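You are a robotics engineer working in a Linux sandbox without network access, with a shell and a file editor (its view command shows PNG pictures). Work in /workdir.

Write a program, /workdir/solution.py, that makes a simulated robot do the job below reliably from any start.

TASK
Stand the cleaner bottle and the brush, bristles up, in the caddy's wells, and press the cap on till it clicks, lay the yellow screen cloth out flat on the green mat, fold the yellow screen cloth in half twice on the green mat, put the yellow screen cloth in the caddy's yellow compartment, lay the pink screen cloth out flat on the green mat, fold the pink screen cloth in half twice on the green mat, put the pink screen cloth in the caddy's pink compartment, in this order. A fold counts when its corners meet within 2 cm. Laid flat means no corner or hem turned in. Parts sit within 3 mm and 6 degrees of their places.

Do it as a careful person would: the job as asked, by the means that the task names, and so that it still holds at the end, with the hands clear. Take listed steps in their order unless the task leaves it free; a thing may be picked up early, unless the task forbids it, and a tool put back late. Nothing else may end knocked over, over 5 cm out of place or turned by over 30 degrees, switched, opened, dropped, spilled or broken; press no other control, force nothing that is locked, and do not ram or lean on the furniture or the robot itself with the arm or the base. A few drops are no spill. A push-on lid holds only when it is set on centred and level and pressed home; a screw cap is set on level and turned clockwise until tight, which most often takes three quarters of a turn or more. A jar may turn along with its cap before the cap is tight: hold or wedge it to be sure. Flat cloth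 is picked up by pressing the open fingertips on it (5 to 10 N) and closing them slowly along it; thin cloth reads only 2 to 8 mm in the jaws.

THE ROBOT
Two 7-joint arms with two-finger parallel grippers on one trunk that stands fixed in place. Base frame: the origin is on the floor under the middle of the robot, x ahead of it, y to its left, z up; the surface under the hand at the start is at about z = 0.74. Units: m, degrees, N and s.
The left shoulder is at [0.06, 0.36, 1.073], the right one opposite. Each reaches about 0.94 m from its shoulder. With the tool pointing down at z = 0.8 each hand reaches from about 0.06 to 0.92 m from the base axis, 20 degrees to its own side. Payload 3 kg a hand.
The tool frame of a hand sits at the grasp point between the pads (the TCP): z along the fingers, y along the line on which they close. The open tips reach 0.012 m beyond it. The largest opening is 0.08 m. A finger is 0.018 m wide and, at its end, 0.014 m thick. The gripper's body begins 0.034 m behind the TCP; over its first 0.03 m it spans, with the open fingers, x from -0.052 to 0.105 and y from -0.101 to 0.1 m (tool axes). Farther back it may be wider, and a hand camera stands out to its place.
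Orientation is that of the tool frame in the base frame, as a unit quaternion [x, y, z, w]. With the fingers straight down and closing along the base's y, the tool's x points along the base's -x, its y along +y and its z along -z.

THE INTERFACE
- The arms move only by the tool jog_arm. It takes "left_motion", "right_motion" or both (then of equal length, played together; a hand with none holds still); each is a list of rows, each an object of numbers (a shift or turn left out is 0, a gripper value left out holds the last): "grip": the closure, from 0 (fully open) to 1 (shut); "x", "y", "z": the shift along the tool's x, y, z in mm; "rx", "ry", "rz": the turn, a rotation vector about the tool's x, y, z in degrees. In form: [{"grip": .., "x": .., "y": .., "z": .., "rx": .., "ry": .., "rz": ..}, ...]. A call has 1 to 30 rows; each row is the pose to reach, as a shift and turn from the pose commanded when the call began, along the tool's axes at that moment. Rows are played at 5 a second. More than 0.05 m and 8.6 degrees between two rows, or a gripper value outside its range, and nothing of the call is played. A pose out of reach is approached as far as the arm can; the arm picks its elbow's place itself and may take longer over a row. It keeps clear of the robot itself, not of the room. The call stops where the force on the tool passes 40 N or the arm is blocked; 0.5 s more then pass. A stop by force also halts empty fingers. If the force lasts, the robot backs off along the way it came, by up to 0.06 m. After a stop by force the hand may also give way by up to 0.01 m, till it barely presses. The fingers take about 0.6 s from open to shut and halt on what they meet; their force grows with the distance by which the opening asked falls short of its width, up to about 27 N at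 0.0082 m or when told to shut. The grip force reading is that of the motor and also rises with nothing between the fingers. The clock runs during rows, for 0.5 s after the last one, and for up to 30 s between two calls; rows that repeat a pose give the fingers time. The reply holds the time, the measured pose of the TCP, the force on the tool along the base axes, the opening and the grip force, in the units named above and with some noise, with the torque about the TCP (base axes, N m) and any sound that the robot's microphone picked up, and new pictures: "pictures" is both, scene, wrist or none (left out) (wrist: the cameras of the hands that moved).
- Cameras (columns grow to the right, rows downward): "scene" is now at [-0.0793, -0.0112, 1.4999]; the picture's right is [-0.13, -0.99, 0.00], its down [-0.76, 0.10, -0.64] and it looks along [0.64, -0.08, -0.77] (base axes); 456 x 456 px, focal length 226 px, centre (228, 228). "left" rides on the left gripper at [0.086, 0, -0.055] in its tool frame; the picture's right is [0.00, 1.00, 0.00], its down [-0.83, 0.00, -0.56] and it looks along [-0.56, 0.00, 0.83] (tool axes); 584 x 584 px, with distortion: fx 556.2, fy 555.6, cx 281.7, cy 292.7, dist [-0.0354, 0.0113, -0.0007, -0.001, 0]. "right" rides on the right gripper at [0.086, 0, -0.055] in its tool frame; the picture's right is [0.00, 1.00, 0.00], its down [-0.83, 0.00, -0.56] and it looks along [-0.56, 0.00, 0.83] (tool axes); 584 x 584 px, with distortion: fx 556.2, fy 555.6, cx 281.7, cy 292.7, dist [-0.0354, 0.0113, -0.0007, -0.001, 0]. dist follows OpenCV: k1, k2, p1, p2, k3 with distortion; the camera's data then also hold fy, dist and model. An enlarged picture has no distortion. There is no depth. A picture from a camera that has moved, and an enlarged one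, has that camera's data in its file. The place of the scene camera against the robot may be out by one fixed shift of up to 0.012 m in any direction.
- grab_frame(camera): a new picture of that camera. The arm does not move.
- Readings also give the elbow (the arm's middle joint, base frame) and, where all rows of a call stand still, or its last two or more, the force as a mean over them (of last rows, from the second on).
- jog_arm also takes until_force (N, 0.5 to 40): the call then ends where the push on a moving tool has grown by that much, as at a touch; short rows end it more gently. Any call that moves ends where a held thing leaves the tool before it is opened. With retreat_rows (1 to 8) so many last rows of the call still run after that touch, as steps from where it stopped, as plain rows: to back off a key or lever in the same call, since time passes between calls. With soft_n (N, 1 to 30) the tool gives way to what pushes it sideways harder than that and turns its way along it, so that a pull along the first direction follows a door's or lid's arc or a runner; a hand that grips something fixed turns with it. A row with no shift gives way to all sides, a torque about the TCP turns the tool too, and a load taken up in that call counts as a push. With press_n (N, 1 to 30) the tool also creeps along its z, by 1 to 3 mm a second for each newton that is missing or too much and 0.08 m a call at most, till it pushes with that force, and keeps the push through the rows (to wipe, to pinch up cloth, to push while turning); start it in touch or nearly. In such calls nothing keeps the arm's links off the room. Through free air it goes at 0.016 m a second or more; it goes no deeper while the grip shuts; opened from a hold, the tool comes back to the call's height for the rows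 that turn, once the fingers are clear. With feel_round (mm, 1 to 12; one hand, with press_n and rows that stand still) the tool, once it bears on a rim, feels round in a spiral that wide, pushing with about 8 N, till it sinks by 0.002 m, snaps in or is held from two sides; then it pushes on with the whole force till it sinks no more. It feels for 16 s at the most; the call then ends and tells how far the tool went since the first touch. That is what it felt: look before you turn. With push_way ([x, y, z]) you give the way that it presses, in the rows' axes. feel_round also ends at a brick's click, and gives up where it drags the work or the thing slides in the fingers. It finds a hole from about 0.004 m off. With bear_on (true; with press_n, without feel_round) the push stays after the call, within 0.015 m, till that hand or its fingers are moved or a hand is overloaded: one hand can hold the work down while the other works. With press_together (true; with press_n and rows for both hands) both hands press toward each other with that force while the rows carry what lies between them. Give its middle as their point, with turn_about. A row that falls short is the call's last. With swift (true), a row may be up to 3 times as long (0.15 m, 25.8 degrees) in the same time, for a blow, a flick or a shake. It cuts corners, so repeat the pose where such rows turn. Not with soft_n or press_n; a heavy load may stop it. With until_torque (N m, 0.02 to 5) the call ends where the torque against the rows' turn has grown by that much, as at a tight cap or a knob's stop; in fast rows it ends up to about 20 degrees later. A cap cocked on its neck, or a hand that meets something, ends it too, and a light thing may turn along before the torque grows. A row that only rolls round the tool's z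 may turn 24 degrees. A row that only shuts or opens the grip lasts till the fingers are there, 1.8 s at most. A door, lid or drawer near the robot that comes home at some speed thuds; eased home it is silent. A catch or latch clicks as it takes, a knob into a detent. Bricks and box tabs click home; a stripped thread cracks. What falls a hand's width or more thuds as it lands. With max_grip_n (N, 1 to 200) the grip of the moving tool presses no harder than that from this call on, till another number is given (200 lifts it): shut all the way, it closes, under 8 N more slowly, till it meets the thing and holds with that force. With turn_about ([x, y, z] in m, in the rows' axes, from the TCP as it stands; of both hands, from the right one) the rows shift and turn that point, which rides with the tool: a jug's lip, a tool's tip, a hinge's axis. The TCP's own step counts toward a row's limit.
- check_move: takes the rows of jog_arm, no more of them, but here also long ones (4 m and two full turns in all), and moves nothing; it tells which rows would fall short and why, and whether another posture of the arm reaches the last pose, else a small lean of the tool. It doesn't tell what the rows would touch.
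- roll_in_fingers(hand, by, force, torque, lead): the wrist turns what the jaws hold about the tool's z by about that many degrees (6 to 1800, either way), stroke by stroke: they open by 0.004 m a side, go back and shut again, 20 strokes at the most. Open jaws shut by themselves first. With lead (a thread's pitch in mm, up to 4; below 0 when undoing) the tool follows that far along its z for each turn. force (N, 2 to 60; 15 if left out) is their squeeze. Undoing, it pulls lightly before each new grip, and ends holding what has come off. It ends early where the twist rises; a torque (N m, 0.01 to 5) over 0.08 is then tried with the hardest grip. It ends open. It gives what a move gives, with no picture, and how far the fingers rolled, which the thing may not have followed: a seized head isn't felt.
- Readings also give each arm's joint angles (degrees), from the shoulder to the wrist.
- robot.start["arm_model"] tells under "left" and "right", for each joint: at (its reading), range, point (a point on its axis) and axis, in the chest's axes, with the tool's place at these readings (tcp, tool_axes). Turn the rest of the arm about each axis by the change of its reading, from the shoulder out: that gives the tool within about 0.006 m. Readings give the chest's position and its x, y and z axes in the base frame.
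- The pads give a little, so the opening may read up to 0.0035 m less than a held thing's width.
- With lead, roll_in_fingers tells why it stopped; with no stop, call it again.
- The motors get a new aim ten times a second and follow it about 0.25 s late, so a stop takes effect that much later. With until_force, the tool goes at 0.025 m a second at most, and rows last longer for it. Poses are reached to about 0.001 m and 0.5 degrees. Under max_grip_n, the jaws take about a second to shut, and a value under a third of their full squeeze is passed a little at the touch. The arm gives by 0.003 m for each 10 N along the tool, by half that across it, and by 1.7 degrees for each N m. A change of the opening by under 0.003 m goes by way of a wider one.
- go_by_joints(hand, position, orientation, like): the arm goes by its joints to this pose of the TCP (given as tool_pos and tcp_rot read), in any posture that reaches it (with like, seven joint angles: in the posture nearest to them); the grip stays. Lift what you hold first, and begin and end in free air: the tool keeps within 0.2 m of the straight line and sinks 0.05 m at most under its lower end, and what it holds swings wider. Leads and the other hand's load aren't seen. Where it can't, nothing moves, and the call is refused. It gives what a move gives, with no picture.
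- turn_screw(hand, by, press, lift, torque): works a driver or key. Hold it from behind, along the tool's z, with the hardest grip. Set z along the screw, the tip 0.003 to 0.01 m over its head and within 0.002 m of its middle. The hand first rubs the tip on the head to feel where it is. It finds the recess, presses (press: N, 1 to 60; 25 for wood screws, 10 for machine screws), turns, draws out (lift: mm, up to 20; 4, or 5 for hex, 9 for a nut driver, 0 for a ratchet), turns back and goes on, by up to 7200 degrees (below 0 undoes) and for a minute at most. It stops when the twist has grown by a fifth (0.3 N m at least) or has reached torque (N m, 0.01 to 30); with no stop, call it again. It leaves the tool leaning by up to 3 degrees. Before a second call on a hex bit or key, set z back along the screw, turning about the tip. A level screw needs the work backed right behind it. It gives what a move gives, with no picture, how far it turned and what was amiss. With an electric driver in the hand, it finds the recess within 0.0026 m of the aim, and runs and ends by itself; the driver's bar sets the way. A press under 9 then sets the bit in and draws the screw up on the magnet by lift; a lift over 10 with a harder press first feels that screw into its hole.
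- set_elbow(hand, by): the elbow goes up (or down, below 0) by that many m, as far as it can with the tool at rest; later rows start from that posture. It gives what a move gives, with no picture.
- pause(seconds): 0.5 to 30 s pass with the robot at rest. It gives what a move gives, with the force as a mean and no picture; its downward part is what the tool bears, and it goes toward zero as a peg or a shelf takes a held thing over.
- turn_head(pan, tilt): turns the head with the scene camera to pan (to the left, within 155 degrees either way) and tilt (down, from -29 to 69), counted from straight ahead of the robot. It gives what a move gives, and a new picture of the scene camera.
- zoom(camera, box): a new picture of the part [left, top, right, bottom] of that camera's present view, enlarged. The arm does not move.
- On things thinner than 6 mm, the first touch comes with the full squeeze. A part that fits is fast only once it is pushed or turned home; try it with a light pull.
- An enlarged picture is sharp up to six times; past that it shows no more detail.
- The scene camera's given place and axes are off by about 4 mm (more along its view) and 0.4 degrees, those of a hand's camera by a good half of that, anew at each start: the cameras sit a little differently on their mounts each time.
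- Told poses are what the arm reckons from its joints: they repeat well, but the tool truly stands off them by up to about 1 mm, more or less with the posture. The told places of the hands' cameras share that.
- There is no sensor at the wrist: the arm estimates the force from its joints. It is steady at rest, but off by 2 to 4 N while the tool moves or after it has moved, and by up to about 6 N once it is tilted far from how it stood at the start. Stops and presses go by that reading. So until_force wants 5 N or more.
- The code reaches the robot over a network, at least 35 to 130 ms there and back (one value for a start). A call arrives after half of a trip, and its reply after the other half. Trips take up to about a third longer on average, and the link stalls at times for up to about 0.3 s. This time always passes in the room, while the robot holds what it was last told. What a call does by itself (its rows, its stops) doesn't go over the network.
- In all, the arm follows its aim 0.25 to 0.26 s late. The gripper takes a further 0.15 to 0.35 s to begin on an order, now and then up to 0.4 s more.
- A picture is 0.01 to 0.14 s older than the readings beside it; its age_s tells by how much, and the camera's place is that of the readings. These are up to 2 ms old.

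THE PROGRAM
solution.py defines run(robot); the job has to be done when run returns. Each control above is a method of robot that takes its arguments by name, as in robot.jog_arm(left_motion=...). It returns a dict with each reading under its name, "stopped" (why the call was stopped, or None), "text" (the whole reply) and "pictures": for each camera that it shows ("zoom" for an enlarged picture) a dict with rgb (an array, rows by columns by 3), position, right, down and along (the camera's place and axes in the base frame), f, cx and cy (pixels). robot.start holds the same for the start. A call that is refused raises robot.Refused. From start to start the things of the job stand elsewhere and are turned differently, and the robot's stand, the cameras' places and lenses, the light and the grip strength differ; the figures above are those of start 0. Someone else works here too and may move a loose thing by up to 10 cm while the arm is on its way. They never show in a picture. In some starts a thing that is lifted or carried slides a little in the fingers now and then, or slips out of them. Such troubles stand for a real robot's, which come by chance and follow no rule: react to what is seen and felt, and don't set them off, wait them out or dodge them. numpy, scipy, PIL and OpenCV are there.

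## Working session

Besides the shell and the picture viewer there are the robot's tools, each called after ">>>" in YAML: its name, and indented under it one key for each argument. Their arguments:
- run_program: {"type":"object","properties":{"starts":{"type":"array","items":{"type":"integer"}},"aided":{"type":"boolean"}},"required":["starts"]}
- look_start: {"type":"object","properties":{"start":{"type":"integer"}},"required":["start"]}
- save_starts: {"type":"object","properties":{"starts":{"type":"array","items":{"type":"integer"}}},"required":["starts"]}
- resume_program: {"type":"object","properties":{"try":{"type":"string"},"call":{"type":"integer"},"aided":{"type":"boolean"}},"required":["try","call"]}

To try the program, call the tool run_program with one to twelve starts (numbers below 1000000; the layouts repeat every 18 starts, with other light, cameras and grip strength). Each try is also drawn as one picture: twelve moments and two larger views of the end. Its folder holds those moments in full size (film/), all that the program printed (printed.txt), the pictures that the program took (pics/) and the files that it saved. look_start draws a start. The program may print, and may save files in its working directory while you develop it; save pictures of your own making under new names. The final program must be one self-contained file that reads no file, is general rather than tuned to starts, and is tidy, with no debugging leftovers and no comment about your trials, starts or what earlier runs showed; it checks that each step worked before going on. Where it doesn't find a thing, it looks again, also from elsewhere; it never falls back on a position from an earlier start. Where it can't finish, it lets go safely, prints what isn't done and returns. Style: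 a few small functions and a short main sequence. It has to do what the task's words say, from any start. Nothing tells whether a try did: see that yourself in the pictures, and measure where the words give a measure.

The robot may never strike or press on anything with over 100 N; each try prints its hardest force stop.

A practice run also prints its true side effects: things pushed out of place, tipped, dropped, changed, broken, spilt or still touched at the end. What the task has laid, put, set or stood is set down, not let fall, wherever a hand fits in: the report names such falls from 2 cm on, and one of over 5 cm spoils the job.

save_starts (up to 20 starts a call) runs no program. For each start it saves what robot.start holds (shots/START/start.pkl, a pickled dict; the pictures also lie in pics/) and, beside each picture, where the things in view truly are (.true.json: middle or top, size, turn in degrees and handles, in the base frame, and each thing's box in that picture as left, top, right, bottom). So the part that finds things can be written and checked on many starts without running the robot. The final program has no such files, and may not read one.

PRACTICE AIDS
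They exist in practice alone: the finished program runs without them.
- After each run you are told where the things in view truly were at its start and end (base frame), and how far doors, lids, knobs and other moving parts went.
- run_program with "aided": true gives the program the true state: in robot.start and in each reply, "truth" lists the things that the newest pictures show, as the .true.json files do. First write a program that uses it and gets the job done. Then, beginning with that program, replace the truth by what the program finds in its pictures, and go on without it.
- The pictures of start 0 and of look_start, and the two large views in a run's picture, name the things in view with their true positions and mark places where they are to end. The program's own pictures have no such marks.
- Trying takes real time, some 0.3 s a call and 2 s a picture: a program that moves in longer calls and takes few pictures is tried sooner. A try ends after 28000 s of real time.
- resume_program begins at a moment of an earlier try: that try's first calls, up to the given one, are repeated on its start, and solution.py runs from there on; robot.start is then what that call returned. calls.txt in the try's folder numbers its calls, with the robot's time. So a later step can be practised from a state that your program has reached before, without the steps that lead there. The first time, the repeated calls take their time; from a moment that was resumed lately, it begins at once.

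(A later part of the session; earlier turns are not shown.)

```bash
cd /workdir && cat dev/fold.py dev/main.py dev/v0.py dev/h4.py dev/mk2.sh dev/var.sh
```

```text
# ---------------------------------------------------------------- folding and putting away

DESCENT = ((0.2, 0.92), (0.16, 0.87), (0.03, 0.775))       # of a doubled cloth: distance to go, TCP height


def middle_line(corners, side):
    """Pinches at the middles of a side and of the one opposite."""
    a, b = ((corners[k] + corners[(k + 1) % 4]) / 2 for k in (side, side + 2))
    return by_hand(*[Spot(end + way * 0.016, heading(way) + 90, np.zeros(2))
                     for end, way in ((a, unit(b - a)), (b, unit(a - b)))])


def first_creases(bench, corners):
    """The middle lines of a flat cloth that the hands can take, the handier one first."""
    lines = [middle_line(corners, side) for side in (0, 1)]
    return sorted(filter(bench.can_hold, lines), key=lambda spots: abs(pair_angle(spots['left'].at, spots['right'].at)))


def fold_course(bench, gap, angles):
    """The pair's angle, the way of the drag and its end that leave a folded cloth within easy reach."""
    courses = []
    for angle, way in angles:
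        ahead = way * towards(angle)
        depths = (0.03, -0.19 if ahead[1] > 0.1 else -0.13)
        end = bench.placed([ahead * 0.08] + [perp(ahead) * side * (gap / 2 + 0.016) + ahead * depth
                                             for side in (1, -1) for depth in depths])
        pairs = [pair(end - ahead * back, angle, gap, TOUCH) for back in (0, DESCENT[0][0])]
        if angle:
            pairs.append(pair(end - ahead * 0.045, -angle, SIZE / 2 - 0.032, TOUCH))
        courses.append((max(strain(hand, pose) for poses in pairs for hand, pose in poses.items()), angle, ahead, end))
    return min(courses, key=lambda course: course[0])[1:]


def fold(bench, name, spots, angles, layers, late=None):
    """Lifts the cloth by a middle line, so that it hangs double, and lays it down. Gives the side of the new crease."""
    span, ajar, least = ((0.06, 0.013, 0.0009), (P['span2'], P['ajar2'], 0.0031))[layers - 1]
    show(bench, spots, f'fold{layers}')
    pinch(bench, spots, span, P['force'], 0.008, 0.005, ajar, late, P['ease'][layers - 1])
    if not all(least < bench.width(hand) < 0.009 for hand in SIDE):
        note(bench, 'MISS', bench.width('left'), bench.width('right'))
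        put_back(bench, spots, span)
        return None
    left, right = spots['left'].at, spots['right'].at
    gap = dist(left, right)
    angle, ahead, end = fold_course(bench, gap, angles)
    note(bench, 'held', bench.width('left'), bench.width('right'), angle, ahead.round(1).tolist())
    roll = P['froll'] * (layers - 1)
    lifted = pair((left + right) / 2, pair_angle(left, right), gap, DESCENT[0][1], lean(gap))
    course = [leaning(pair(end - ahead * back, angle, gap, z, lean(gap)), ahead, -roll * (z < 0.85)) for back, z in (*DESCENT, (0, TOUCH + P['fz']))]
    bench.move(in_turn(lifted, course[0]), speed=0.12, smooth=4, pictures=P['pics'])
    note(bench, 'hang', bench.width('left'), bench.width('right'))
    if len(holding(bench, SIDE)) < 2:
        bench.places[name] = let_down(bench)
        return None
    bench.move(in_turn(*course[1:]), speed=0.1, smooth=4, pictures=P['pics'])
    note(bench, 'laid', bench.width('left'), bench.width('right'))
    bench.move({hand: [()] for hand in SIDE}, opening=0.07 if not roll else 0.04, pictures=P['pics'])
    bench.move({hand: [(KEEP, KEEP, TOUCH + 0.08)] for hand in SIDE})
    bench.places[name] = end - ahead * 0.045
    return ahead


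def fold_in_half(bench, name, corners):
    """Folds a flat cloth and lays it aslant, so that both hands get at its new middle line. Gives its corners and crease."""
    crease = fold(bench, name, first_creases(bench, corners)[0], list(product((-45, 45), (1, -1))), 1)
    ring = bench.find_cloth(name, 0.45)
    if crease is not None and ring is not None and has_shape(ring, SIZE / 2, SIZE, P['ftol']):
        return quad(ring), crease
    return None


def fold_again(bench, name, corners, first_crease):
    """Folds a doubled cloth. The hand at the first crease pinches first, for there the layers rise together."""
    for _ in range(2):
        spots = middle_line(corners, int(np.argmax(side_lengths(corners)[:2])))
        if not bench.can_hold(spots):
            break
        crease = fold(bench, name, spots, [(0, -1)], 2, min(SIDE, key=lambda hand: spots[hand].at @ first_crease))
        ring = bench.find_cloth(name, 0.45)
        if ring is None or not has_shape(ring, SIZE / 2, SIZE if crease is None else SIZE / 2, P['ftol']):
            break
        corners = quad(ring)
        if crease is not None:
            return corners, crease
    return None


def take_packet(bench, corners, crease):
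    """Takes the folded cloth by the middle of its last crease and lifts it till it hangs. True if it is held."""
    k = max(range(4), key=lambda k: (corners[k] + corners[(k + 1) % 4]) @ crease)
    middle, ahead = (corners[k] + corners[(k + 1) % 4]) / 2, -perp(unit(corners[(k + 1) % 4] - corners[k]))
    yaw = wrap(heading(ahead) + 90, 80, 180)
    show(bench, {}, 'stow')
    nip(bench, middle + ahead * (0.03 - P['depth']), yaw, -ahead * 0.023, P['roll'] * np.sign(towards(yaw - 90) @ ahead))
    note(bench, 'held', bench.width('right'))
    if bench.width('right') < 0.0025:
        smooth_out(bench, {'right': ahead * 0.023}, 0.06, 5)
        return False
    bench.move({'right': [(*(middle - ahead * 0.07), 0.85, KEEP, KEEP, 0), (*(middle - ahead * 0.12), 0.93)]}, speed=0.1, smooth=3, pictures=P['pics'])
    return bool(holding(bench, ['right']))


def lay_in(bench, name):
    """Lays the hanging cloth into its compartment, from the far wall to the near one."""
    centre, along = in_caddy(bench.caddy, np.add(COMPARTMENTS[name], (0, 0.005))), towards(bench.caddy[2])
    course = [(*(centre + along * x), z, bench.caddy[2] + 90, -12, roll) for x, z, roll in
              ((0.07, 0.935, -20), (0.07, 0.885, -20), (0.035, 0.85, -20), (-0.03, 0.79, -10), (-0.045, FLOOR + 0.021, -5))]
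    bench.move({'right': course[:1]}, speed=0.12, smooth=4, pictures=P['pics'])
    note(bench, 'over', bench.width('right'), round(dist(bench.pose('right'), course[0]), 3))
    bench.move({'right': course[1:]}, speed=0.08, smooth=3, pictures=P['pics'])
    bench.move({'right': [()]}, opening=0.05, pictures=P['pics'])
    bench.move({'right': [(KEEP, KEEP, 0.92)]})


def stow(bench, name, corners, crease):
    """Puts the folded cloth into its compartment. True if it is seen there, still folded."""
    bench.look_at_caddy(0.47, 90, -26)
    for _ in range(3):
        if take_packet(bench, corners, crease):
            break
        ring = bench.find_cloth(name, 0.45)
        if ring is None or not has_shape(ring, SIZE / 2, SIZE / 2, P['ftol']):
            return False
        corners = quad(ring)
    else:
        return False
    lay_in(bench, name)
    ring = bench.cloth_in_caddy(name)
    show(bench, {}, 'stowed')
    walls = in_caddy(bench.caddy, rectangle(COMPARTMENTS[name], 0.104, 0.102))
    if ring is not None and 0.19 < area(ring) / SIZE ** 2 < 0.36 and all(depth_in(walls, point) > 0 for point in ring):
        return True
    fetch_back(bench, name)
    return False


def put_away(bench, name):
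    """Lays a cloth flat, folds it twice and stows it. After a step that went wrong it begins anew."""
    for _ in range(P['attempts']):
        half = fold_in_half(bench, name, lay_flat(bench, name))
        packet = half and fold_again(bench, name, *half)
        if packet and stow(bench, name, *packet):
            return
    raise Failed(f'the {name} cloth does not stay neatly folded')


# ---------------------------------------------------------------- the job

def put_away_cloths(bench, name, waiting=None):
    bench.other = waiting and move_aside(bench, waiting)
    put_away(bench, name)


def run(robot):
    robot = Logged(robot)
    vary(robot)
    bench = Bench(robot)
    steps = [('finding the mat and the caddy', Bench.find_bearings),
             ('standing the bottle in its well', stand_in_well, BOTTLE),
             ('standing the brush in its well', stand_in_well, BRUSH),
             ('pressing the cap on', press_cap_on),
             ('folding the yellow cloth and putting it away', put_away_cloths, 'yellow', 'pink'),
             ('folding the pink cloth and putting it away', put_away_cloths, 'pink')]
    try:
        while steps:
            _, step, *arguments = steps[0]
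            step(bench, *arguments)
            note(bench, 'DONE', steps[0][0][:24], round(bench.state['time']))
            dump(bench)
            steps.pop(0)
    except (Failed, robot.Refused) as trouble:
        print(f'Stopped: {trouble}. Not done:', '; '.join(step[0] for step in steps))
    show(bench, {}, 'end')
    bench.move({hand: [(KEEP, KEEP, max(bench.pose(hand)[2], 1.0))] for hand in SIDE}, opening=0.08)

def vary(robot):
    pass

_K = [0]
def side(bench):
    im = bench.robot.grab_frame(camera='left')['pictures']['left']['rgb']
    cv2.imwrite(f's{_K[0]}.png', np.ascontiguousarray(im[150:410, 130:430, ::-1])); _K[0] += 1

def spread_now(bench, tag):
    t = truth(bench.robot.last_truth, 'yellow screen cloth'); K = np.array(t['own_corners'])
    print(tag, max(round(1000 * np.linalg.norm(K[i] - K[j])) for i, j in combinations(range(4), 2)), (K * 1000 - (0, 0, 740)).round().astype(int).tolist(), bench.width('right'))

def run(robot):
    robot, bench, start, tag = resumed(robot)
    P.update(VAR); print(VAR)
    bench.places['yellow'] = np.array([0.51, 0.0])
    corners = quad(bench.find_cloth('yellow', 0.45)); crease = np.array([-1, 0])
    spread_now(bench, 'start')
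    k = max(range(4), key=lambda k: (corners[k] + corners[(k + 1) % 4]) @ crease)
    middle, ahead = (corners[k] + corners[(k + 1) % 4]) / 2, -perp(unit(corners[(k + 1) % 4] - corners[k]))
    yaw = wrap(heading(ahead) + 90, 80, 180); span = P['span']
    at = middle + ahead * (span / 2 - P['depth'])
    bench.move({'left': [view_pose(middle + (0.02, 0.02), 0.1, -90, 33)]}, opening=0.08)
    bench.move({'right': [(*at, TOUCH + 0.14, yaw, -12, -P['roll']), (*at, TOUCH + 0.025)]}, opening=span, max_grip_n=200)
    side(bench)
    bench.move({'right': [(*at, TOUCH + 0.01)]}, speed=0.05)
    ops = [span] + P['ops']
    for a, b in zip([span] + ops, ops):
        slide(bench, {'right': -ahead * (a - b) / 2}, a, b, 0.004, P['f']); side(bench)
    squeeze(bench, ['right'], 0.004, P['e']); side(bench); spread_now(bench, 'held')
    bench.move({'left': [view_pose(middle + (0.1, 0.1), 0.2, -90, 40)], 'right': [(*(middle - ahead * 0.07), 0.85, KEEP, KEEP, 0), (*(middle - ahead * 0.12), 0.93)]}, speed=0.1, smooth=3, pictures='wrist')
    cv2.imwrite(f's{_K[0]}.png', np.ascontiguousarray(bench.state['pictures']['left']['rgb'][..., ::-1])); spread_now(bench, 'hang')
    real, bench.caddy = bench.caddy, np.array([0.52, 0.0, 0]); lay_in(bench, 'pink'); bench.caddy = real
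    bench.places['yellow'] = np.array([0.62, 0.03]); bench.find_cloth('yellow', 0.45); show(bench, {}, 'end'); spread_now(bench, 'end')
#!/bin/bash
cd /workdir/dev; cat core.py cam.py things.py cloth.py skills.py fold.py kit.py logger.py hooks.py "$@" > ../solution.py; python3 -m py_compile ../solution.py; date
#!/bin/bash
# var.sh "dict(...)" experiment.py
cd /workdir/dev; echo "
VAR = $1" > var_gen.py; ./mk2.sh known_gen.py var_gen.py $2
```

```bash
cd /workdir && cat dev/skills.py
```

```text
# ---------------------------------------------------------------- the work place

SHOULDER = {hand: np.array([0.06, 0.36 * side]) for hand, side in SIDE.items()}


def view_pose(centre, height, yaw, pitch=-30):
    """The hand pose whose camera looks at a point of the table from that height."""
    turn = attitude(yaw, pitch)
    along = turn.apply([-0.56, 0, 0.83])
    camera = np.array([*centre[:2], TABLE]) + along * height / along[2]
    return (*(camera - turn.apply([0.086, 0, -0.055])), yaw, pitch, 0)


def strain(hand, place):
    """By how much a place, on the table if it has no height, lies beyond the reach of a hand that points down."""
    away, z = dist(place, SHOULDER[hand]), place[2] if len(place) > 2 else TOUCH
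    return max(np.hypot(away - 0.088, z - 0.866) - 0.711, 0.24 - away, 0.27 - place[0])


def in_reach(hand, place):
    return strain(hand, place) < 0


def pair(middle, angle, gap, z, pitch=0):
    """Poses of two hands side by side, cameras outward, the pair facing angle."""
    return {hand: (*(middle + side * towards(angle + 90) * gap / 2), z, angle - 90 * side, pitch, 0)
            for hand, side in SIDE.items()}


def leaning(poses, ahead, roll):
    """The same poses with the fingers pointing that many degrees ahead."""
    return {hand: (*pose[:5], roll * np.sign(towards(pose[3] + 90) @ ahead)) for hand, pose in poses.items()}


def in_turn(*pairs):
    return {hand: [poses[hand] for poses in pairs] for hand in SIDE}


def pair_angle(left, right):
    return wrap(heading(np.subtract(left[:2], right[:2])) - 90)


def lean(gap):
    """Hands that work close together lean apart."""
    return float(np.clip((0.16 - gap) * 250, 0, 15))


class Bench(Arms):
    """The arms together with what has been found out about the work place."""

    def __init__(self, robot):
        super().__init__(robot)
        self.errors = {}        # of the hand cameras' mounts
        self.mat = None         # near edge, far edge, left edge
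        self.caddy = None       # x, y, and the heading from the yellow to the pink compartment
        self.places = {}        # where each part and cloth was last seen or put
        self.other = None       # outline of the cloth that waits its turn

    def picture(self, hand):
        return corrected(self.state['pictures'][hand], self.errors.get(hand, np.zeros(6)))

    def calibrate(self, centre):
        views = []
        for turn, height, pitch in ((50, 0.3, 0), (0, 0.47, -8), (-50, 0.3, 0)):
            self.move({hand: [view_pose(centre, height, turn - 90 * side, pitch)] for hand, side in SIDE.items()},
                      smooth=2, opening=0.08, pictures='wrist')
            views += [(hand, self.state['pictures'][hand]) for hand in SIDE]
        self.errors = mount_errors(views, centre)

    def find_bearings(self):
        """Finds the mat and the caddy with the head's camera, then more closely with those of the hands."""
        pic = self.state['pictures']['scene']
        for pan in (0, -25, 25, None):
            self.mat = mat_bounds(pic, (0.65, 0), 0.75)
            self.caddy, match = caddy_pose(pic, (0.65, -0.15), 0.5)
            if self.mat is not None and match > 0.25:
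                break
            if pan is None:
                raise Failed('the mat and the caddy are not to be seen')
            self.move({hand: [(0.45, 0.6 * side, 1.1)] for hand, side in SIDE.items()})
            pic = self.robot.turn_head(pan=pan, tilt=48)['pictures']['scene']
        near, right, left = self.room()
        for name in COMPARTMENTS:
            ring = self.outline_in(pic, name, (near + 0.2, left))
            self.places[name] = np.array([near + 0.2, left]) if ring is None else ring.mean(axis=0)
        self.calibrate(np.array([near + 0.15, right + 0.14]))
        end = ((self.mat[0] + self.mat[1]) / 2, self.mat[2] - 0.2)
        self.move({'left': [view_pose(end, 0.6, -90)], 'right': [self.rest_pose('right')]}, pictures='wrist')
        closer = mat_bounds(self.picture('left'), end, 0.33)
        if closer is not None:
            self.mat = np.where(abs(closer - self.mat) < 0.04, closer, self.mat)

    def look_at_caddy(self, *first_view):
        """Finds the caddy anew with the right hand's camera from (height, yaw, pitch), and gives the picture."""
        for view in (first_view, (0.58, 90, -10), (0.58, 45, -10)):
            self.move({'right': [view_pose(self.caddy, *view)]}, opening=0.08, pictures='wrist')
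            pic = self.picture('right')
            caddy, match = caddy_pose(pic, self.caddy, 0.3)
            if match > 0.4:
                self.caddy = caddy
                return balanced(pic, caddy)
        raise Failed('the caddy is not to be seen')

    def well(self, part):
        return in_caddy(self.caddy, part.well)

    def caddy_corners(self, margin=0.0):
        return in_caddy(self.caddy, rectangle((0, 0), 0.195 + margin, 0.128 + margin))

    def room(self):
        """The free part of the mat: its near, right and left bounds."""
        return max(self.mat[0] + 0.02, 0.38), self.caddy_corners()[:, 1].max() + 0.04, self.mat[2] - 0.16

    def placed(self, figure):
        """The shift that brings a figure into the free part of the mat, as near to both arms as may be."""
        near, right, left = self.room()
        low, high = np.min(figure, axis=0), np.max(figure, axis=0)
        return np.array([near - low[0], max(right - low[1], min(-(low[1] + high[1]) / 2, left - high[1]))])

    def rest_pose(self, hand):
        y = self.room()[1] - 0.2 if hand == 'right' else self.room()[1] + 0.35
        return (0.45, y, 1.03, -90 * SIDE[hand], 0, 0)

    def outline_in(self, pic, name, centre):
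        """The largest outline of a colour on the mat to the left of the caddy."""
        self.plan = plan = Plan(pic, centre, 0.36, TABLE + 0.002)
        bounds = [(self.mat[0] - 0.03, self.caddy[1]), (self.mat[1] + 0.1, self.mat[2] + 0.03)]
        within = cv2.rectangle(np.zeros(plan.rgb.shape[:2], np.uint8), *plan.pixels(bounds).tolist(), 1, -1)
        cv2.fillPoly(within, [plan.pixels(self.caddy_corners(-0.005))], 0)
        return largest(plan, cv2.morphologyEx(colour(plan.rgb, name), cv2.MORPH_CLOSE, np.ones((3, 3), np.uint8)) & within)

    def cloth_outline(self, name, centre, height):
        """The cloth's outline as the left hand's camera sees it from above, and whether it is seen whole."""
        self.move({'left': [view_pose(centre - np.array([0, 0.1 * height]), height, -90)], 'right': [self.rest_pose('right')]},
                  opening=0.08, pictures='wrist')
        pic = self.picture('left')
        ring = self.outline_in(pic, name, centre)
        if ring is None:
            return None, False
        u, v = project(pic, np.c_[ring, np.full(len(ring), TABLE)]).T
        across = abs(u - pic['cx'])
        return ring, not np.any((across > 274) | (v < 6) | (v > 576) | ((v > 420) & (across > 188)))

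    def find_cloth(self, name, height=0.52):
        """The cloth's outline, looked for where it should be and then all over the mat. None if it is not there."""
        near, right, left = self.room()
        others = [np.array([x, y]) for y in (left, right + 0.1) for x in (near + 0.28, near + 0.1)]
        centre = self.places[name]
        for _ in range(7):
            ring, whole = self.cloth_outline(name, np.array([np.clip(centre[0], 0.42, 0.74), centre[1]]), height)
            if whole or ring is None and not others:
                break
            centre, height = others.pop(0) if ring is None else (ring.min(axis=0) + ring.max(axis=0)) / 2, 0.58
        if ring is not None:
            self.places[name] = ring.mean(axis=0)
            seen(self, name, ring)
        return ring

    def cloth_in_caddy(self, name):
        plan = Plan(self.look_at_caddy(0.47, 90, -26), self.caddy, 0.28, FLOOR + 0.004)
        within = cv2.fillPoly(np.zeros(plan.rgb.shape[:2], np.uint8), [plan.pixels(self.caddy_corners(0.03))], 1)
        ring = largest(plan, cv2.morphologyEx(colour(plan.rgb, name) & within, cv2.MORPH_OPEN, disc(19)))
        seen(self, name, ring, plan)
        return ring

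    def on_mat(self, points, margin):
        return all(self.mat[0] - margin < x < self.mat[1] + margin and y < self.mat[2] + margin for x, y in points)

    def can_pinch(self, hand, spot):
        fingers = [spot.at + towards(spot.across) * offset for offset in (-0.04, 0, 0.04)]
        blocks = [self.caddy_corners(0.008)] + ([] if self.other is None else [self.other])
        return (in_reach(hand, spot.at) and in_reach(hand, spot.at + spot.shift) and self.on_mat(fingers, 0.014)
                and all(depth_in(block, finger) < -0.012 for block in blocks for finger in fingers))

    def can_hold(self, spots):
        left, right = spots['left'].at, spots['right'].at
        angle, gap = pair_angle(left, right), dist(left, right)
        yaws = [wrap(spots[hand].across + 90, angle - 90 * side, 180) for hand, side in SIDE.items()]
        twist = max(abs(yaw - angle + 90 * side) for yaw, side in zip(yaws, SIDE.values()))
        return (abs(angle) < (62 if gap > 0.2 else 50) and gap > 0.095 + 0.002 * twist
                and all(abs(yaw + 80 * side) < 90 for yaw, side in zip(yaws, SIDE.values()))
                and all(self.can_pinch(hand, spot) for hand, spot in spots.items()))


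# ---------------------------------------------------------------- handling cloth

def slide(bench, shifts, first, last, step, force, late=None):
    """Presses the fingertips on the cloth and takes them from one opening to another, each hand shifting along."""
    ends = {hand: bench.pose(hand)[:2] + shift for hand, shift in shifts.items()}
    firsts = dict.fromkeys(shifts, first)
    for _ in range(3):
        counts = {hand: int(abs(last - opening) / step + 0.5) for hand, opening in firsts.items()}
        waits = {hand: 5 + P['lead'] * (hand == late) for hand in shifts}
        rows = np.arange(max(counts[hand] + waits[hand] for hand in shifts) + 2)
        paths, openings = {}, {}
        for hand, end in ends.items():
            pose, parts = bench.pose(hand), np.clip((rows - waits[hand]) / max(counts[hand], 1), 0, 1)
            paths[hand] = np.array([[*(pose[:2] + part * (end - pose[:2])), *pose[2:]] for part in parts])
            if dist(end, pose) < 0.001 * counts[hand]:
                paths[hand][-2::-2, 3] += 0.6      # a row without any motion would wait for the fingers
            openings[hand] = [None] * waits[hand] + list(np.linspace(firsts[hand], last, counts[hand] + 1)[1:])
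        if not bench.play(paths, openings, press_n=force, max_grip_n=200, pictures=P.get('slidepics'))['stopped']:
            break
        firsts, late = {hand: bench.width(hand) for hand in shifts}, None
        if all(abs(opening - last) < 0.005 for opening in firsts.values()):
            break


def squeeze(bench, hands, rise, ease=0.003):
    """Eases the fingertips off the mat, shuts them and lifts. Cloth that is squeezed and pressed at once rears up."""
    eased = {hand: np.r_[bench.pose(hand)[:2], bench.measured(hand)[2] + ease, bench.pose(hand)[3:]] for hand in hands}
    for _ in range(3 if ease > 0.004 else 0):
        if not bench.move({hand: [pose] for hand, pose in eased.items()}, speed=0.04, pictures=P.get('slidepics'))['stopped']:
            break
    paths = {hand: [pose + (0, 0, rise * part, 0, 0, 0) for part in (0, 0, 0, 0.3, 1)] for hand, pose in eased.items()}
    for openings in ([None, 0], [0], [0]):
        if not bench.play(paths, dict.fromkeys(hands, openings), max_grip_n=P['grip'], pictures=P.get('slidepics'))['stopped']:
            break


def holding(bench, hands):
    return [hand for hand in hands if bench.width(hand) > 0.0009]


def pinch(bench, spots, span=SPAN, force=7, rise=0.025, step=0.008, ajar=0.013, late=None, ease=0.003):
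    """Presses the open fingertips on the cloth, closes them slowly and lifts a little. True if every hand has cloth."""
    angle, pitch = 0, 0
    if len(spots) == 2:
        angle, pitch = pair_angle(spots['left'].at, spots['right'].at), lean(dist(spots['left'].at, spots['right'].at))
    goals = {hand: [bench.rest_pose(hand)] for hand in SIDE}
    for hand, spot in spots.items():
        yaw = wrap(spot.across + 90, angle - (90 if len(spots) == 2 else 80) * SIDE[hand], 180)
        goals[hand] = [(*spot.at, TOUCH + 0.07, yaw, pitch, 0)]
    bench.move(goals, opening=span, max_grip_n=200)
    if any(dist(bench.pose(hand), spot.at) > 0.006 for hand, spot in spots.items()):
        return False
    bench.move({hand: [(*spot.at, TOUCH + 0.008)] for hand, spot in spots.items()}, speed=0.16)
    slide(bench, {hand: spot.shift * (1 - ajar / span) for hand, spot in spots.items()}, span, ajar, step, force, late)
    squeeze(bench, spots, rise, ease)
    return len(holding(bench, spots)) == len(spots)


def smooth_out(bench, shifts, span, force):
    """Opens the fingers while they press on the cloth, which spreads what they had pinched up, and lifts them."""
    slide(bench, shifts, 0, span, span / 5, force)
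    bench.move({hand: [(KEEP, KEEP, TOUCH + 0.08)] for hand in shifts})


def put_back(bench, spots, span=SPAN):
    if all(dist(bench.pose(hand), spot.at + spot.shift) < 0.02 and bench.pose(hand)[2] < TOUCH + 0.05
           for hand, spot in spots.items()):
        bench.move({hand: [(KEEP, KEEP, TOUCH + 0.005)] for hand in spots}, speed=0.08)
        smooth_out(bench, {hand: -spot.shift for hand, spot in spots.items()}, span, 7)


def let_down(bench):
    """Sets down the cloth that still hangs from a hand, and gives its new middle."""
    near, right, left = bench.room()
    for hand in holding(bench, [hand for hand in SIDE if bench.width(hand) < 0.03]):
        other = 'left' if hand == 'right' else 'right'
        x, y = near + 0.12, right + (0.34 if hand == 'left' else 0.06)
        bench.move({hand: [(KEEP, KEEP, 1.1), (x, y - 0.25 * SIDE[hand], 1.1), (x, y, TOUCH + 0.012)],
                    other: [(KEEP, KEEP, 1.1), bench.rest_pose(other), ()]}, smooth=3)
        bench.move({hand: [()]}, opening=0.06)
        bench.move({hand: [(KEEP, KEEP, TOUCH + 0.08)]})
    return np.array([near + 0.12, right + 0.2])


def drag_out(bench, ring, first, last, skip=0):
    """Lifts the cloth by one tip and draws it along the mat from first to last. Gives its new middle."""
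    middle = ring.mean(axis=0)
    ranked = sorted(tips(ring), key=lambda tip: -tip.corner - 4 * dist(tip.at, middle))
    spots = [spot for tip in ranked for spot in tip_spots(tip)] + [edge_spot(ring, i) for i in range(0, len(ring), 20)]
    choices = [(hand, spot) for hand in SIDE for spot in spots if bench.can_pinch(hand, spot)]
    if not choices:
        raise Failed('no part of the cloth can be reached')
    hand, spot = choices[skip % len(choices)]
    show(bench, {hand: spot}, 'drag')
    if not pinch(bench, {hand: spot}):
        note(bench, 'MISS', bench.width(hand))
        put_back(bench, {hand: spot})
        return None
    if hand == 'right':
        return let_down(bench)
    over = middle if in_reach(hand, middle) else spot.at
    bench.move({hand: [(*over, 1.0), (*over, 1.16), (*first, 1.16, -90)]}, smooth=4)
    bench.move({hand: [(*(first + 0.36 * (last - first)), 1.04), (*(first + 0.87 * (last - first)), 0.81),
                       (*last, TOUCH + 0.01)]}, speed=0.19, smooth=3)
    bench.move({hand: [()]}, opening=0.06)
    bench.move({hand: [(KEEP, KEEP, TOUCH + 0.08)]})
    return (first + last) / 2


def lay_course(bench, hold, gap, top):
    """Where a held cloth is laid: the pair's angle, the way of the drag, its length and end, and the cloth's middle."""
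    held = pair_angle(hold.spots['left'].at, hold.spots['right'].at)
    way = -1 if hold.body is None or hold.body @ towards(held) > 0 else 1
    side = SIDE.get(hold.corner_hand, 1)
    courses = []
    for angle in (35 * side, 0) if hold.corner_hand and hold.length < 0.17 else (0,):
        ahead, across = way * towards(angle), side * towards(angle + 90)
        if hold.body is None:
            figure = [across * (gap / 2 + 0.03), -across * (gap / 2 + 0.03), ahead * 0.08, -ahead * 0.22]
        else:
            corner = across * (gap / 2 + 0.014) + ahead * 0.085
            figure = [corner - a * across - b * ahead for a in (0, min(gap + 0.07, SIZE)) for b in (0, SIZE)]
        end = bench.placed(figure)
        runs = [run for run in np.arange(0.1, top - TABLE, 0.01)
                if all(in_reach(hand, pose) for hand, pose in pair(end - ahead * run, angle, gap, top).items())]
        runs *= all(in_reach(hand, pose) for hand, pose in pair(end + ahead * 0.04, angle, gap, TOUCH).items())
        courses.append((angle, ahead, max(runs, default=0.1), end, end + (np.min(figure, axis=0) + np.max(figure, axis=0)) / 2))
    return max(courses, key=lambda course: min(course[2], 0.27))


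def spread(bench, hold, span):
    """Lifts the cloth in two hands, pulls it taut and lays it down with its body trailing. Gives its new middle."""
    spots = {hand: widened(spot, span) for hand, spot in hold.spots.items()}
    if not pinch(bench, spots, span):
        note(bench, 'MISS', bench.width('left'), bench.width('right'))
        put_back(bench, spots, span)
        return None
    left, right = bench.pose('left')[:2], bench.pose('right')[:2]
    gap = dist(left, right)
    pitch, top = lean(gap), 1.04 if hold.length > 0.22 and hold.body is not None else 1.1
    angle, ahead, run, end, middle = lay_course(bench, hold, max(gap, hold.length), top)
    start, over = end - ahead * run, (left + right) / 2 + (0 if hold.body is None else 0.08 * hold.body)
    bench.move(in_turn(pair(over, pair_angle(left, right), gap, 0.97, pitch), pair(start, angle, gap, top, pitch)), smooth=4)
    if len(holding(bench, SIDE)) == 2:
        bench.move(in_turn(pair(start, angle, max(gap, hold.length) + 0.05, top, pitch)), speed=0.025, until_force=5)
    note(bench, 'gap', round(gap, 3), round(dist(bench.pose('left'), bench.pose('right')), 3), 'run', round(run, 2), bench.width('left'), bench.width('right'))
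    gap = dist(bench.pose('left'), bench.pose('right')) - 0.006
    low = TOUCH + P['h']
    course = [(run, top), (0.66 * run, TABLE + 0.72 * (top - TABLE)), (0.08, 0.81), (0.03, low), (0, low)]
    if len(holding(bench, SIDE)) == 2:
        bench.move(in_turn(*[leaning(pair(end - ahead * back, angle, gap, z, pitch), ahead, P['tilt'] * (z < 0.85)) for back, z in course]), speed=0.16, smooth=4, pictures=P['pics'])
    if len(holding(bench, SIDE)) < 2:
        note(bench, 'LOST', bench.width('left'), bench.width('right'))
        return let_down(bench)
    bench.move(in_turn(leaning(pair(end, angle, gap, TOUCH + 0.005, pitch), ahead, P['tilt']),
                       pair(end + ahead * 0.003, angle, gap, TOUCH + 0.002, pitch)), speed=0.04, pictures=P['pics'])
    note(bench, 'down', bench.pose('left')[:2].round(3).tolist(), bench.pose('right')[:2].round(3).tolist(), ahead.round(2).tolist())
    smooth_out(bench, {hand: ahead * 0.05 for hand in SIDE}, 0.08, 5)
    return middle


def nip(bench, at, yaw, shift, roll=0):
    """A pinch of the right hand, which leans away from the caddy's wells. True if it has cloth."""
    above = (*at, TOUCH + 0.14, yaw, -12, roll)
    bench.move({'left': [bench.rest_pose('left')], 'right': [above, (*at, TOUCH + 0.016)]}, opening=0.06, max_grip_n=200)
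    slide(bench, {'right': shift}, 0.06, 0.014, 0.005, 7)
    squeeze(bench, ['right'], 0.004)
    return bool(holding(bench, ['right']))


def fetch_back(bench, name):
    """Takes a cloth out of the caddy and lays it on the mat."""
    for attempt in range(4):
        ring = bench.cloth_in_caddy(name)
        if ring is None:
            return
        show(bench, {}, 'fetch')
        places = [in_caddy(bench.caddy, np.add(middle, offset)) for middle in COMPARTMENTS.values()
                  for offset in product((-0.035, 0, 0.035), (0, 0.03, 0.06))]
        at = sorted(places, key=lambda place: -depth_in(ring, place))[attempt]
        if nip(bench, at, bench.caddy[2] + 90, np.zeros(2)):
            bench.places[name] = let_down(bench)
            return
        bench.move({'right': [(KEEP, KEEP, TOUCH + 0.14)]})


def on_the_mat(bench, name):
    """The cloth's outline on the mat; it is fetched if it lies in the caddy."""
    ring = bench.find_cloth(name)
    if ring is None:
        fetch_back(bench, name)
        ring = bench.find_cloth(name)
    if ring is None:
        raise Failed(f'the {name} cloth is not to be found')
    return ring


def best_hold(bench, ring, crosswise, skip):
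    found = tips(ring)
    holds = [*corner_holds(ring, found), *hem_holds(ring, found), *(cross_holds(ring, found) if crosswise else ())]
    holds = sorted((hold for hold in holds if hold.worth > 0.11 and bench.can_hold(hold.spots)), key=lambda hold: -hold.worth)
    return holds[min(skip, len(holds) - 1)] if holds else None


def lay_flat(bench, name):
    """Opens the cloth out step by step until it lies flat where it can be folded. Gives its corners."""
    misses, stalls, widest, crosswise = 0, 0, 0, True
    for turn in range(P['rounds']):
        ring = on_the_mat(bench, name)
        corners = quad(ring)
        if has_shape(ring, SIZE, SIZE, 0.011 + P['slack'] * turn) and bench.on_mat(corners, 0.004) and first_creases(bench, corners):
            return corners
        stalls, widest = (0, area(ring)) if area(ring) > widest + 0.002 else (stalls + (not misses), widest)
        hold = best_hold(bench, ring, crosswise, misses // 2) if misses < 4 and stalls < 4 else None
        if hold:
            show(bench, hold.spots, f'{"x" if hold.body is None else "h" if hold.corner_hand else "c"}{hold.worth:.1f}')
            middle = spread(bench, hold, SPAN + 0.014 * (misses % 2))
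        else:
            near, right, _ = bench.room()
            middle = drag_out(bench, ring, np.array([near + 0.1, right + 0.02]), np.array([near + 0.1, right + 0.44]), misses)
            widest = 0
        misses = misses + 1 if middle is None else 0
        if middle is not None:
            bench.places[name], crosswise = middle, not hold or hold.body is not None
    raise Failed(f'the {name} cloth does not come to lie flat')


def move_aside(bench, name):
    """Gathers the cloth that has to wait at the mat's far left if it is in the other's way."""
    near, right, left = bench.room()
    x, y = min(bench.mat[1] - 0.1, 0.8), bench.mat[2] - 0.085
    for attempt in range(3):
        ring = on_the_mat(bench, name)
        if attempt == 2 or not np.any((ring[:, 0] < near + 0.33) & (ring[:, 1] < min(right + 0.38, left - 0.04))):
            break
        if drag_out(bench, ring, np.array([x - 0.08, y]), np.array([x + 0.02, y]), attempt) is not None:
            bench.places[name] = np.array([x - 0.04, y])
    show(bench, {}, 'aside')
    return ring
```

```bash
cd /workdir && cat dev/cloth.py dev/hooks.py dev/logger.py dev/h3.py
```

```text
# ---------------------------------------------------------------- reading a cloth's outline

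SIZE = 0.295        # side of a cloth
SPAN = 0.056        # opening with which one layer is pinched up
P = dict(lead=5, depth=0.034, roll=4, force=10, offset=0.02, opensteps=5, over=0.01, h=0.018, back=0.0, tilt=15, grip=20, pics=None, kitpics=None, rounds=12, slack=0.0008, froll=0, fz=0.007, ftol=0.016, attempts=2, span2=0.08, ajar2=0.016, ease=(0.003, 0.003))
STEP = 0.002        # spacing of an outline's points

Tip = namedtuple('Tip', 'index at edges runs corner')
Spot = namedtuple('Spot', 'at across shift')
Hold = namedtuple('Hold', 'worth spots body corner_hand length')


def area(ring):
    return cross(ring, np.roll(ring, -1, axis=0)).sum() / 2


def evened(outline):
    """The outline smoothed, counter-clockwise and in even steps."""
    ring = gaussian_filter1d(outline if area(outline) > 0 else outline[::-1], 1.5, axis=0, mode='wrap')
    ring = np.vstack([ring, ring[:1]])
    length = np.r_[0, np.cumsum(np.linalg.norm(np.diff(ring, axis=0), axis=1))]
    return np.array([np.interp(np.arange(0, length[-1], STEP), length, column) for column in ring.T]).T


def largest(plan, mask):
    """The outline of a mask's largest patch, if that is large enough for a cloth."""
    return next((evened(outline) for outline in plan.outlines(mask)[:1] if abs(area(outline)) > 0.003), None)


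def depth_in(ring, point):
    """How far a point lies inside an outline; below zero outside."""
    return cv2.pointPolygonTest(ring.astype(np.float32), (float(point[0]), float(point[1])), True)


def stretch_of(ring, first, last):
    way = 1 if last >= first else -1
    return ring[np.arange(first, last + way, way) % len(ring)]


def bow(part):
    """How far the points of a piece of outline lie to the left of its chord."""
    return cross(unit(part[-1] - part[0]), part - part[0])


def straight_run(ring, index, way):
    """How far the outline goes on from a tip without a marked bend."""
    for count in range(16, 220, 2):
        part = stretch_of(ring, index + 8 * way, index + count * way)
        turn = unit(part[-1] - part[-7]) @ unit(part[-1] - part[0])
        if abs(bow(part)).max() > 0.003 + 0.05 * count * STEP or (turn < 0.7 and abs(bow(part)).max() > 0.007):
            break
    return (count - 6) * STEP


def tips(ring):
    """The outline's convex points; corner tells from 0 to 1 how much one looks like a corner of the cloth."""
    def bend(count):
        before, after = ring - np.roll(ring, count, axis=0), np.roll(ring, -count, axis=0) - ring
        return np.degrees(np.arctan2(cross(before, after), (before * after).sum(axis=1)))
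    turn = (bend(6) + bend(11) + bend(16)) / 3
    found = []
    for i in np.flatnonzero((turn > 28) & (turn == maximum_filter1d(turn, 25, mode='wrap'))):
        sides = [stretch_of(ring, i + 9 * way, i + 30 * way) for way in (-1, 1)]
        edges = [unit(side[-1] - side[0]) for side in sides]
        angle = np.degrees(np.arccos(np.clip(edges[0] @ edges[1], -1, 1)))
        meet = sides[0][0] + edges[0] * cross(sides[1][0] - sides[0][0], edges[1]) / (cross(*edges) + 1e-9)
        crooked = sum(abs(bow(side)).max() for side in sides)
        corner = np.exp(-((angle - 90) / 24) ** 2 - (dist(meet, ring[i]) / 0.028) ** 2) / (1 + (crooked / 0.005) ** 2)
        found.append(Tip(i, meet if corner > 0.3 else ring[i], edges, [straight_run(ring, i, way) for way in (-1, 1)], corner))
    return found


def hem_spot(at, inward):
    """A pinch across a hem. The inner finger stands still and the outer one draws the hem towards it."""
    return Spot(at + inward * (SPAN / 2 + P['over']), heading(inward), inward * SPAN / 2)


def widened(spot, span):
    return Spot(spot.at + spot.shift * (span / SPAN - 1), spot.across, spot.shift * span / SPAN)


def corner_spot(tip, side):
    edge = tip.edges[side]
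    return hem_spot(tip.at + 0.014 * edge, perp(edge) * (1 if side else -1))


def edge_spot(ring, index):
    part = stretch_of(ring, index - 8, index + 8)
    return hem_spot(part[8], perp(unit(part[-1] - part[0])))


def tip_spots(tip):
    """Ways to take hold at a tip. Flat cloth only rises between fingers that close along its threads."""
    if tip.corner > 0.3:
        return [corner_spot(tip, side) for side in (0, 1)]
    inward = unit(tip.edges[0] + tip.edges[1])
    return [Spot(tip.at + 0.028 * inward, heading(inward) + 90, np.zeros(2))]


def by_hand(*spots):
    return dict(zip(SIDE, sorted(spots, key=lambda spot: -spot.at[1])))


def on_cloth(ring, spot):
    return depth_in(ring, spot.at + spot.shift * 1.2) > 0


def corner_holds(ring, found):
    """Two-hand holds at both corners of a hem."""
    for a, b in permutations([tip for tip in found if tip.corner > 0.12], 2):
        hem = stretch_of(ring, a.index, a.index + (b.index - a.index) % len(ring))
        length, waves = len(hem) * STEP, bow(hem)
        if 0.24 < length < SIZE + 0.035 and dist(a.at, b.at) > 0.2 and -0.022 < waves.min() and waves.max() < 0.045:
            first, second = corner_spot(a, 1), corner_spot(b, 0)
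            worth = 3 * np.sqrt(a.corner * b.corner) * np.exp(-((length - SIZE) / 0.05) ** 2) / (1 + np.ptp(waves) / 0.04)
            yield Hold(worth, by_hand(first, second), unit(first.shift + second.shift), None, SIZE - 0.028)


def hem_holds(ring, found):
    """Two-hand holds on a hem: at one of its corners, and as far along it as it lies open."""
    for tip, side in product(found, (0, 1)):
        first, way = corner_spot(tip, side), 2 * side - 1
        if tip.runs[side] < SIZE + 0.02 and on_cloth(ring, first):
            for reach in np.arange(min(tip.runs[side] - 0.025, 0.25), 0.115, -0.02):
                second = edge_spot(ring, tip.index + way * int(reach / STEP))
                spots = by_hand(first, second)
                hand = 'left' if spots['left'] is first else 'right'
                if on_cloth(ring, second):
                    yield Hold((0.1 + 0.9 * tip.corner) * (reach / 0.24) ** 1.5, spots, unit(first.shift), hand, reach)


def cross_holds(ring, found):
    """Two-hand holds at far ends. Opposite corners would only double the cloth into a triangle."""
    for a, b in permutations(found, 2):
        length = dist(a.at, b.at)
        seconds = tip_spots(b) if length < 0.36 else [edge_spot(ring, b.index + count) for count in (-40, 40)]
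        for first, second in product(tip_spots(a), seconds):
            if dist(first.at, second.at) > 0.2:
                yield Hold(min(length, 0.36) * (0.3 + 0.5 * a.corner) * (0.8 + 0.2 * b.corner), by_hand(first, second), None, None, 0.34)


def quad(ring):
    """Corners, counter-clockwise, of the four straight sides that fit an outline."""
    box = cv2.boxPoints(cv2.minAreaRect(ring.astype(np.float32))).astype(float)
    box = box if area(box) > 0 else box[::-1]
    lines = []
    for a, b in zip(box, np.roll(box, -1, axis=0)):
        along = unit(b - a)
        part, depth = (ring - a) @ along / dist(a, b), cross(along, ring - a)
        near = ring[(part > 0.1) & (part < 0.9) & (depth < 0.4 * abs(cross(along, box - a)).max())]
        near = near if len(near) > 5 else np.array([a, b])
        lines.append(cv2.fitLine(near.astype(np.float32) * 1000, cv2.DIST_L1, 0, 0.01, 0.001).ravel())
    return np.array([(p[2:] + p[:2] * cross(q[2:] - p[2:], q[:2]) / cross(p[:2], q[:2])) / 1000
                     for p, q in zip(np.roll(lines, 1, axis=0), lines)])


def side_lengths(corners):
    return np.linalg.norm(np.roll(corners, -1, axis=0) - corners, axis=1)


def misfit(ring, corners):
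    """How far an outline strays from a four-sided figure, a missing corner included."""
    stray = max(abs(depth_in(corners, point)) for point in ring[::2])
    return max(stray, *(np.linalg.norm(ring - corner, axis=1).min() for corner in corners))


def has_shape(ring, short, long, slack):
    """Whether an outline is a rectangle of that size."""
    corners = quad(ring)
    sides = side_lengths(corners).reshape(2, 2)
    sides = sides[:, np.argsort(sides.sum(axis=0))]
    return misfit(ring, corners) < slack and abs(sides - (short, long)).max() < slack

def truth(r, name):
    for a in (r.get('truth') or []) if isinstance(r, dict) else (r or []):
        if a['name'] == name: return a
def note(bench, *a):
    bench.robot.note(*a)
_S = {'n': 0}
def seen(bench, name, ring, plan=None):
    if ring is None: return
    show(bench, {}, '')
    plan, found = plan or bench.plan, tips(ring)
    im = np.ascontiguousarray(plan.rgb[..., ::-1])
    px = lambda p: tuple(int(v) for v in plan.pixels(np.asarray(p)[:2])[0])
    for q in ring[::2]: cv2.circle(im, px(q), 0, (255, 255, 255), -1)
    t = truth(bench.robot.last_truth, name + ' screen cloth')
    if t:
        for k in t['own_corners']: cv2.circle(im, px(k), 6, (0, 0, 255), 2)
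    for tip in found:
        if tip.corner > 0.2: cv2.putText(im, f'{tip.corner:.1f}', px(tip.at), 0, 0.7, (255, 255, 255), 2)
    Q = quad(ring)
    D = t and sorted(round(1000 * np.linalg.norm(np.subtract(a, b))) for a, b in combinations(t['own_corners'], 2))
    bench.robot.note('shape', _S['n'], name, t and t['lies_open'], D, (side_lengths(Q) * 1000).round().astype(int).tolist(), round(misfit(ring, Q) * 1000))
    _S.update(im=im, px=px, name=name, c=(ring.min(0) + ring.max(0)) / 2, txt=f"{t['lies_open'] if t else ''} a{area(ring) / SIZE ** 2:.2f} m{misfit(ring, Q) * 1000:.0f}")
    bench.robot.note('seen', _S['n'], name, _S['txt'], t and t['own_corners'], side_lengths(Q).round(3).tolist(), round(bench.state['time']))
    np.save(f'ring{_S["n"]}.npy', ring)
def show(bench, spots, text):
    if 'im' not in _S: return
    im, px = _S.pop('im'), _S['px']
    for h, s in spots.items():
        d = towards(s.across) * 0.028
        cv2.line(im, px(s.at - d), px(s.at + d), (255, 0, 0) if h == 'left' else (255, 255, 0), 4)
    u, v = np.clip(px(_S['c']), 240, im.shape[0] - 240)
    im = np.ascontiguousarray(im[v - 240:v + 240, u - 240:u + 240][::-1, ::-1]) if False else np.ascontiguousarray(im[v - 240:v + 240, u - 240:u + 240])
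    cv2.putText(im, _S['txt'] + ' ' + text, (5, 470), 0, 0.9, (255, 255, 255), 2)
    cv2.imwrite(f'o{_S["n"]}.jpg', im)
    bench.robot.note('act', _S['n'], text)
    _S['n'] += 1
MATS = {0:(.657,-.225),1:(.557,-.075),2:(.657,-.175),3:(.607,-.075),4:(.607,-.125),5:(.707,-.075),6:(.657,-.125),7:(.507,-.075),8:(.657,-.175),9:(.607,-.125),10:(.607,-.025),11:(.607,-.125),12:(.657,-.025),13:(.707,-.075),14:(.557,-.075),15:(.657,-.075),16:(.607,-.025),17:(.557,-.175)}
def resumed(robot):
    """Bench for a resumed try; KNOWN is generated by dev/known.py."""
    robot = Logged(robot); bench = Bench(robot)
    p = np.r_[robot.start['left_tool_pos'], robot.start['right_tool_pos'], robot.start['time'] * 0.01]
    k = min(KNOWN, key=lambda k: np.abs(np.array(k['key']) - p).sum())
    mx, my = MATS[k['start'] % 18]
    bench.mat = (mx - 0.25, mx + 0.25, my + 0.585); bench.caddy = np.array([*k['caddy'][:2], k['caddy'][2] + 90])
    bench.errors = {h: np.array(e) for h, e in k['errors'].items()}
    note(bench, 'errors', k['errors']); note(bench, 'caddy', k['caddy'])
    return robot, bench, k['start'], k['tag']

NAMES = {'bottle': 'screen cleaner bottle', 'brush': 'dusting brush', 'cap': 'bottle cap'}
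def check(bench, tag, found):
    o = []
    for k, foot in found.items():
        t = truth(bench.robot.last_truth, NAMES[k])
        o.append(f"{k} {((foot[:2] - t['centre'][:2]) * 1000).round(1).tolist()} z{t['foot_top_z'][0]} t{t['tilt']}" if t else f'{k} {foot.round(3).tolist()}')
    c = truth(bench.robot.last_truth, 'cleaning caddy')
    if c and tag == 'survey': o.append(f"caddy {((bench.caddy - (*c['centre'][:2], c['yaw'] + 90)) * (1000, 1000, 1)).round(1).tolist()}")
    note(bench, tag, ' '.join(o))

def dump(bench):
    if bench.errors and 'dumped' not in _S:
        _S['dumped'] = 1
        note(bench, 'errors', {h: e.round(5).tolist() for h, e in bench.errors.items()}); note(bench, 'mat', np.round(bench.mat, 3).tolist())

import json as _json, time as _time
class Logged:
    """Development wrapper: writes every call and reply to log.jsonl."""
    def __init__(self, robot):
        self._r = robot; self.start = robot.start; self.Refused = robot.Refused
        self._f = open('log.jsonl', 'w'); self._n = 0; self.last_truth = robot.start.get('truth')
    def note(self, *a):
        self._f.write(_json.dumps({'note': ' '.join(str(x) for x in a), 'n': self._n}) + '\n'); self._f.flush()
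    def __getattr__(self, name):
        fn = getattr(self._r, name)
        def call(**kw):
            r = fn(**kw)
            self._n += 1
            if r.get('truth'): self.last_truth = r['truth']
            d = {k: v for k, v in r.items() if k not in ('pictures', 'truth', 'arm_model')}
            if r.get('truth'): d['truth'] = [t for t in r['truth'] if 'shirt' not in t['name']]
            a = {k: (v if not k.endswith('_motion') else [len(v), v[-1]]) for k, v in kw.items()}
            self._f.write(_json.dumps({'n': self._n, 'call': name, 'args': a, 'reply': d, 'pics': list(r.get('pictures') or {})}, default=lambda o: np.asarray(o).tolist()) + '\n'); self._f.flush()
            return r
        return call

def layout(robot):
    L = {0: [0.689, -0.432], 1: [0.597, -0.235], 2: [0.675, -0.334], 3: [0.591, -0.241], 4: [0.638, -0.298], 5: [0.726, -0.244], 6: [0.636, -0.284], 7: [0.521, -0.233], 8: [0.7, -0.334], 9: [0.605, -0.295], 10: [0.677, -0.184], 11: [0.591, -0.297], 12: [0.635, -0.235], 13: [0.727, -0.235], 14: [0.576, -0.256], 15: [0.693, -0.237], 16: [0.58, -0.187], 17: [0.58, -0.352]}
    c = [a for a in robot.start['truth'] if a['name'] == 'cleaning caddy'][0]['centre'][:2]
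    return min(L, key=lambda i: abs(L[i][0] - c[0]) + abs(L[i][1] - c[1]))

def run(robot):
    robot, bench, start, tag = resumed(robot)
    P.update(VAR)
    P['pics'] = P['slidepics'] = 'wrist'
    bench.places['yellow'] = np.array([0.57, 0.1])
    ring = bench.find_cloth('yellow', 0.45)
    packet = fold_again(bench, 'yellow', quad(ring), towards(-45))
    t = truth(bench.robot.last_truth, 'yellow screen cloth'); K = np.array(t['own_corners'])
    print(VAR, sorted(round(1000 * np.linalg.norm(K[i] - K[j])) for i, j in combinations(range(4), 2)), (K * 1000 - (0, 0, 740)).round().tolist(), packet and (side_lengths(packet[0]) * 1000).round().tolist())
    show(bench, {}, 'end')
    if packet and VAR.get('stow'):
        take_packet(bench, *packet); real, bench.caddy = bench.caddy, np.array([0.52, 0.0, 0]); lay_in(bench, 'pink'); bench.caddy = real
        bench.places['yellow'] = np.array([0.62, 0.03]); print((quad(bench.find_cloth('yellow', 0.45)) * 1000).round().tolist()); show(bench, {}, 'end')
        t = truth(bench.robot.last_truth, 'yellow screen cloth'); K = np.array(t['own_corners'])
        print(sorted(round(1000 * np.linalg.norm(K[i] - K[j])) for i, j in combinations(range(4), 2)), (K * 1000 - (0, 0, 740)).round().tolist())
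```

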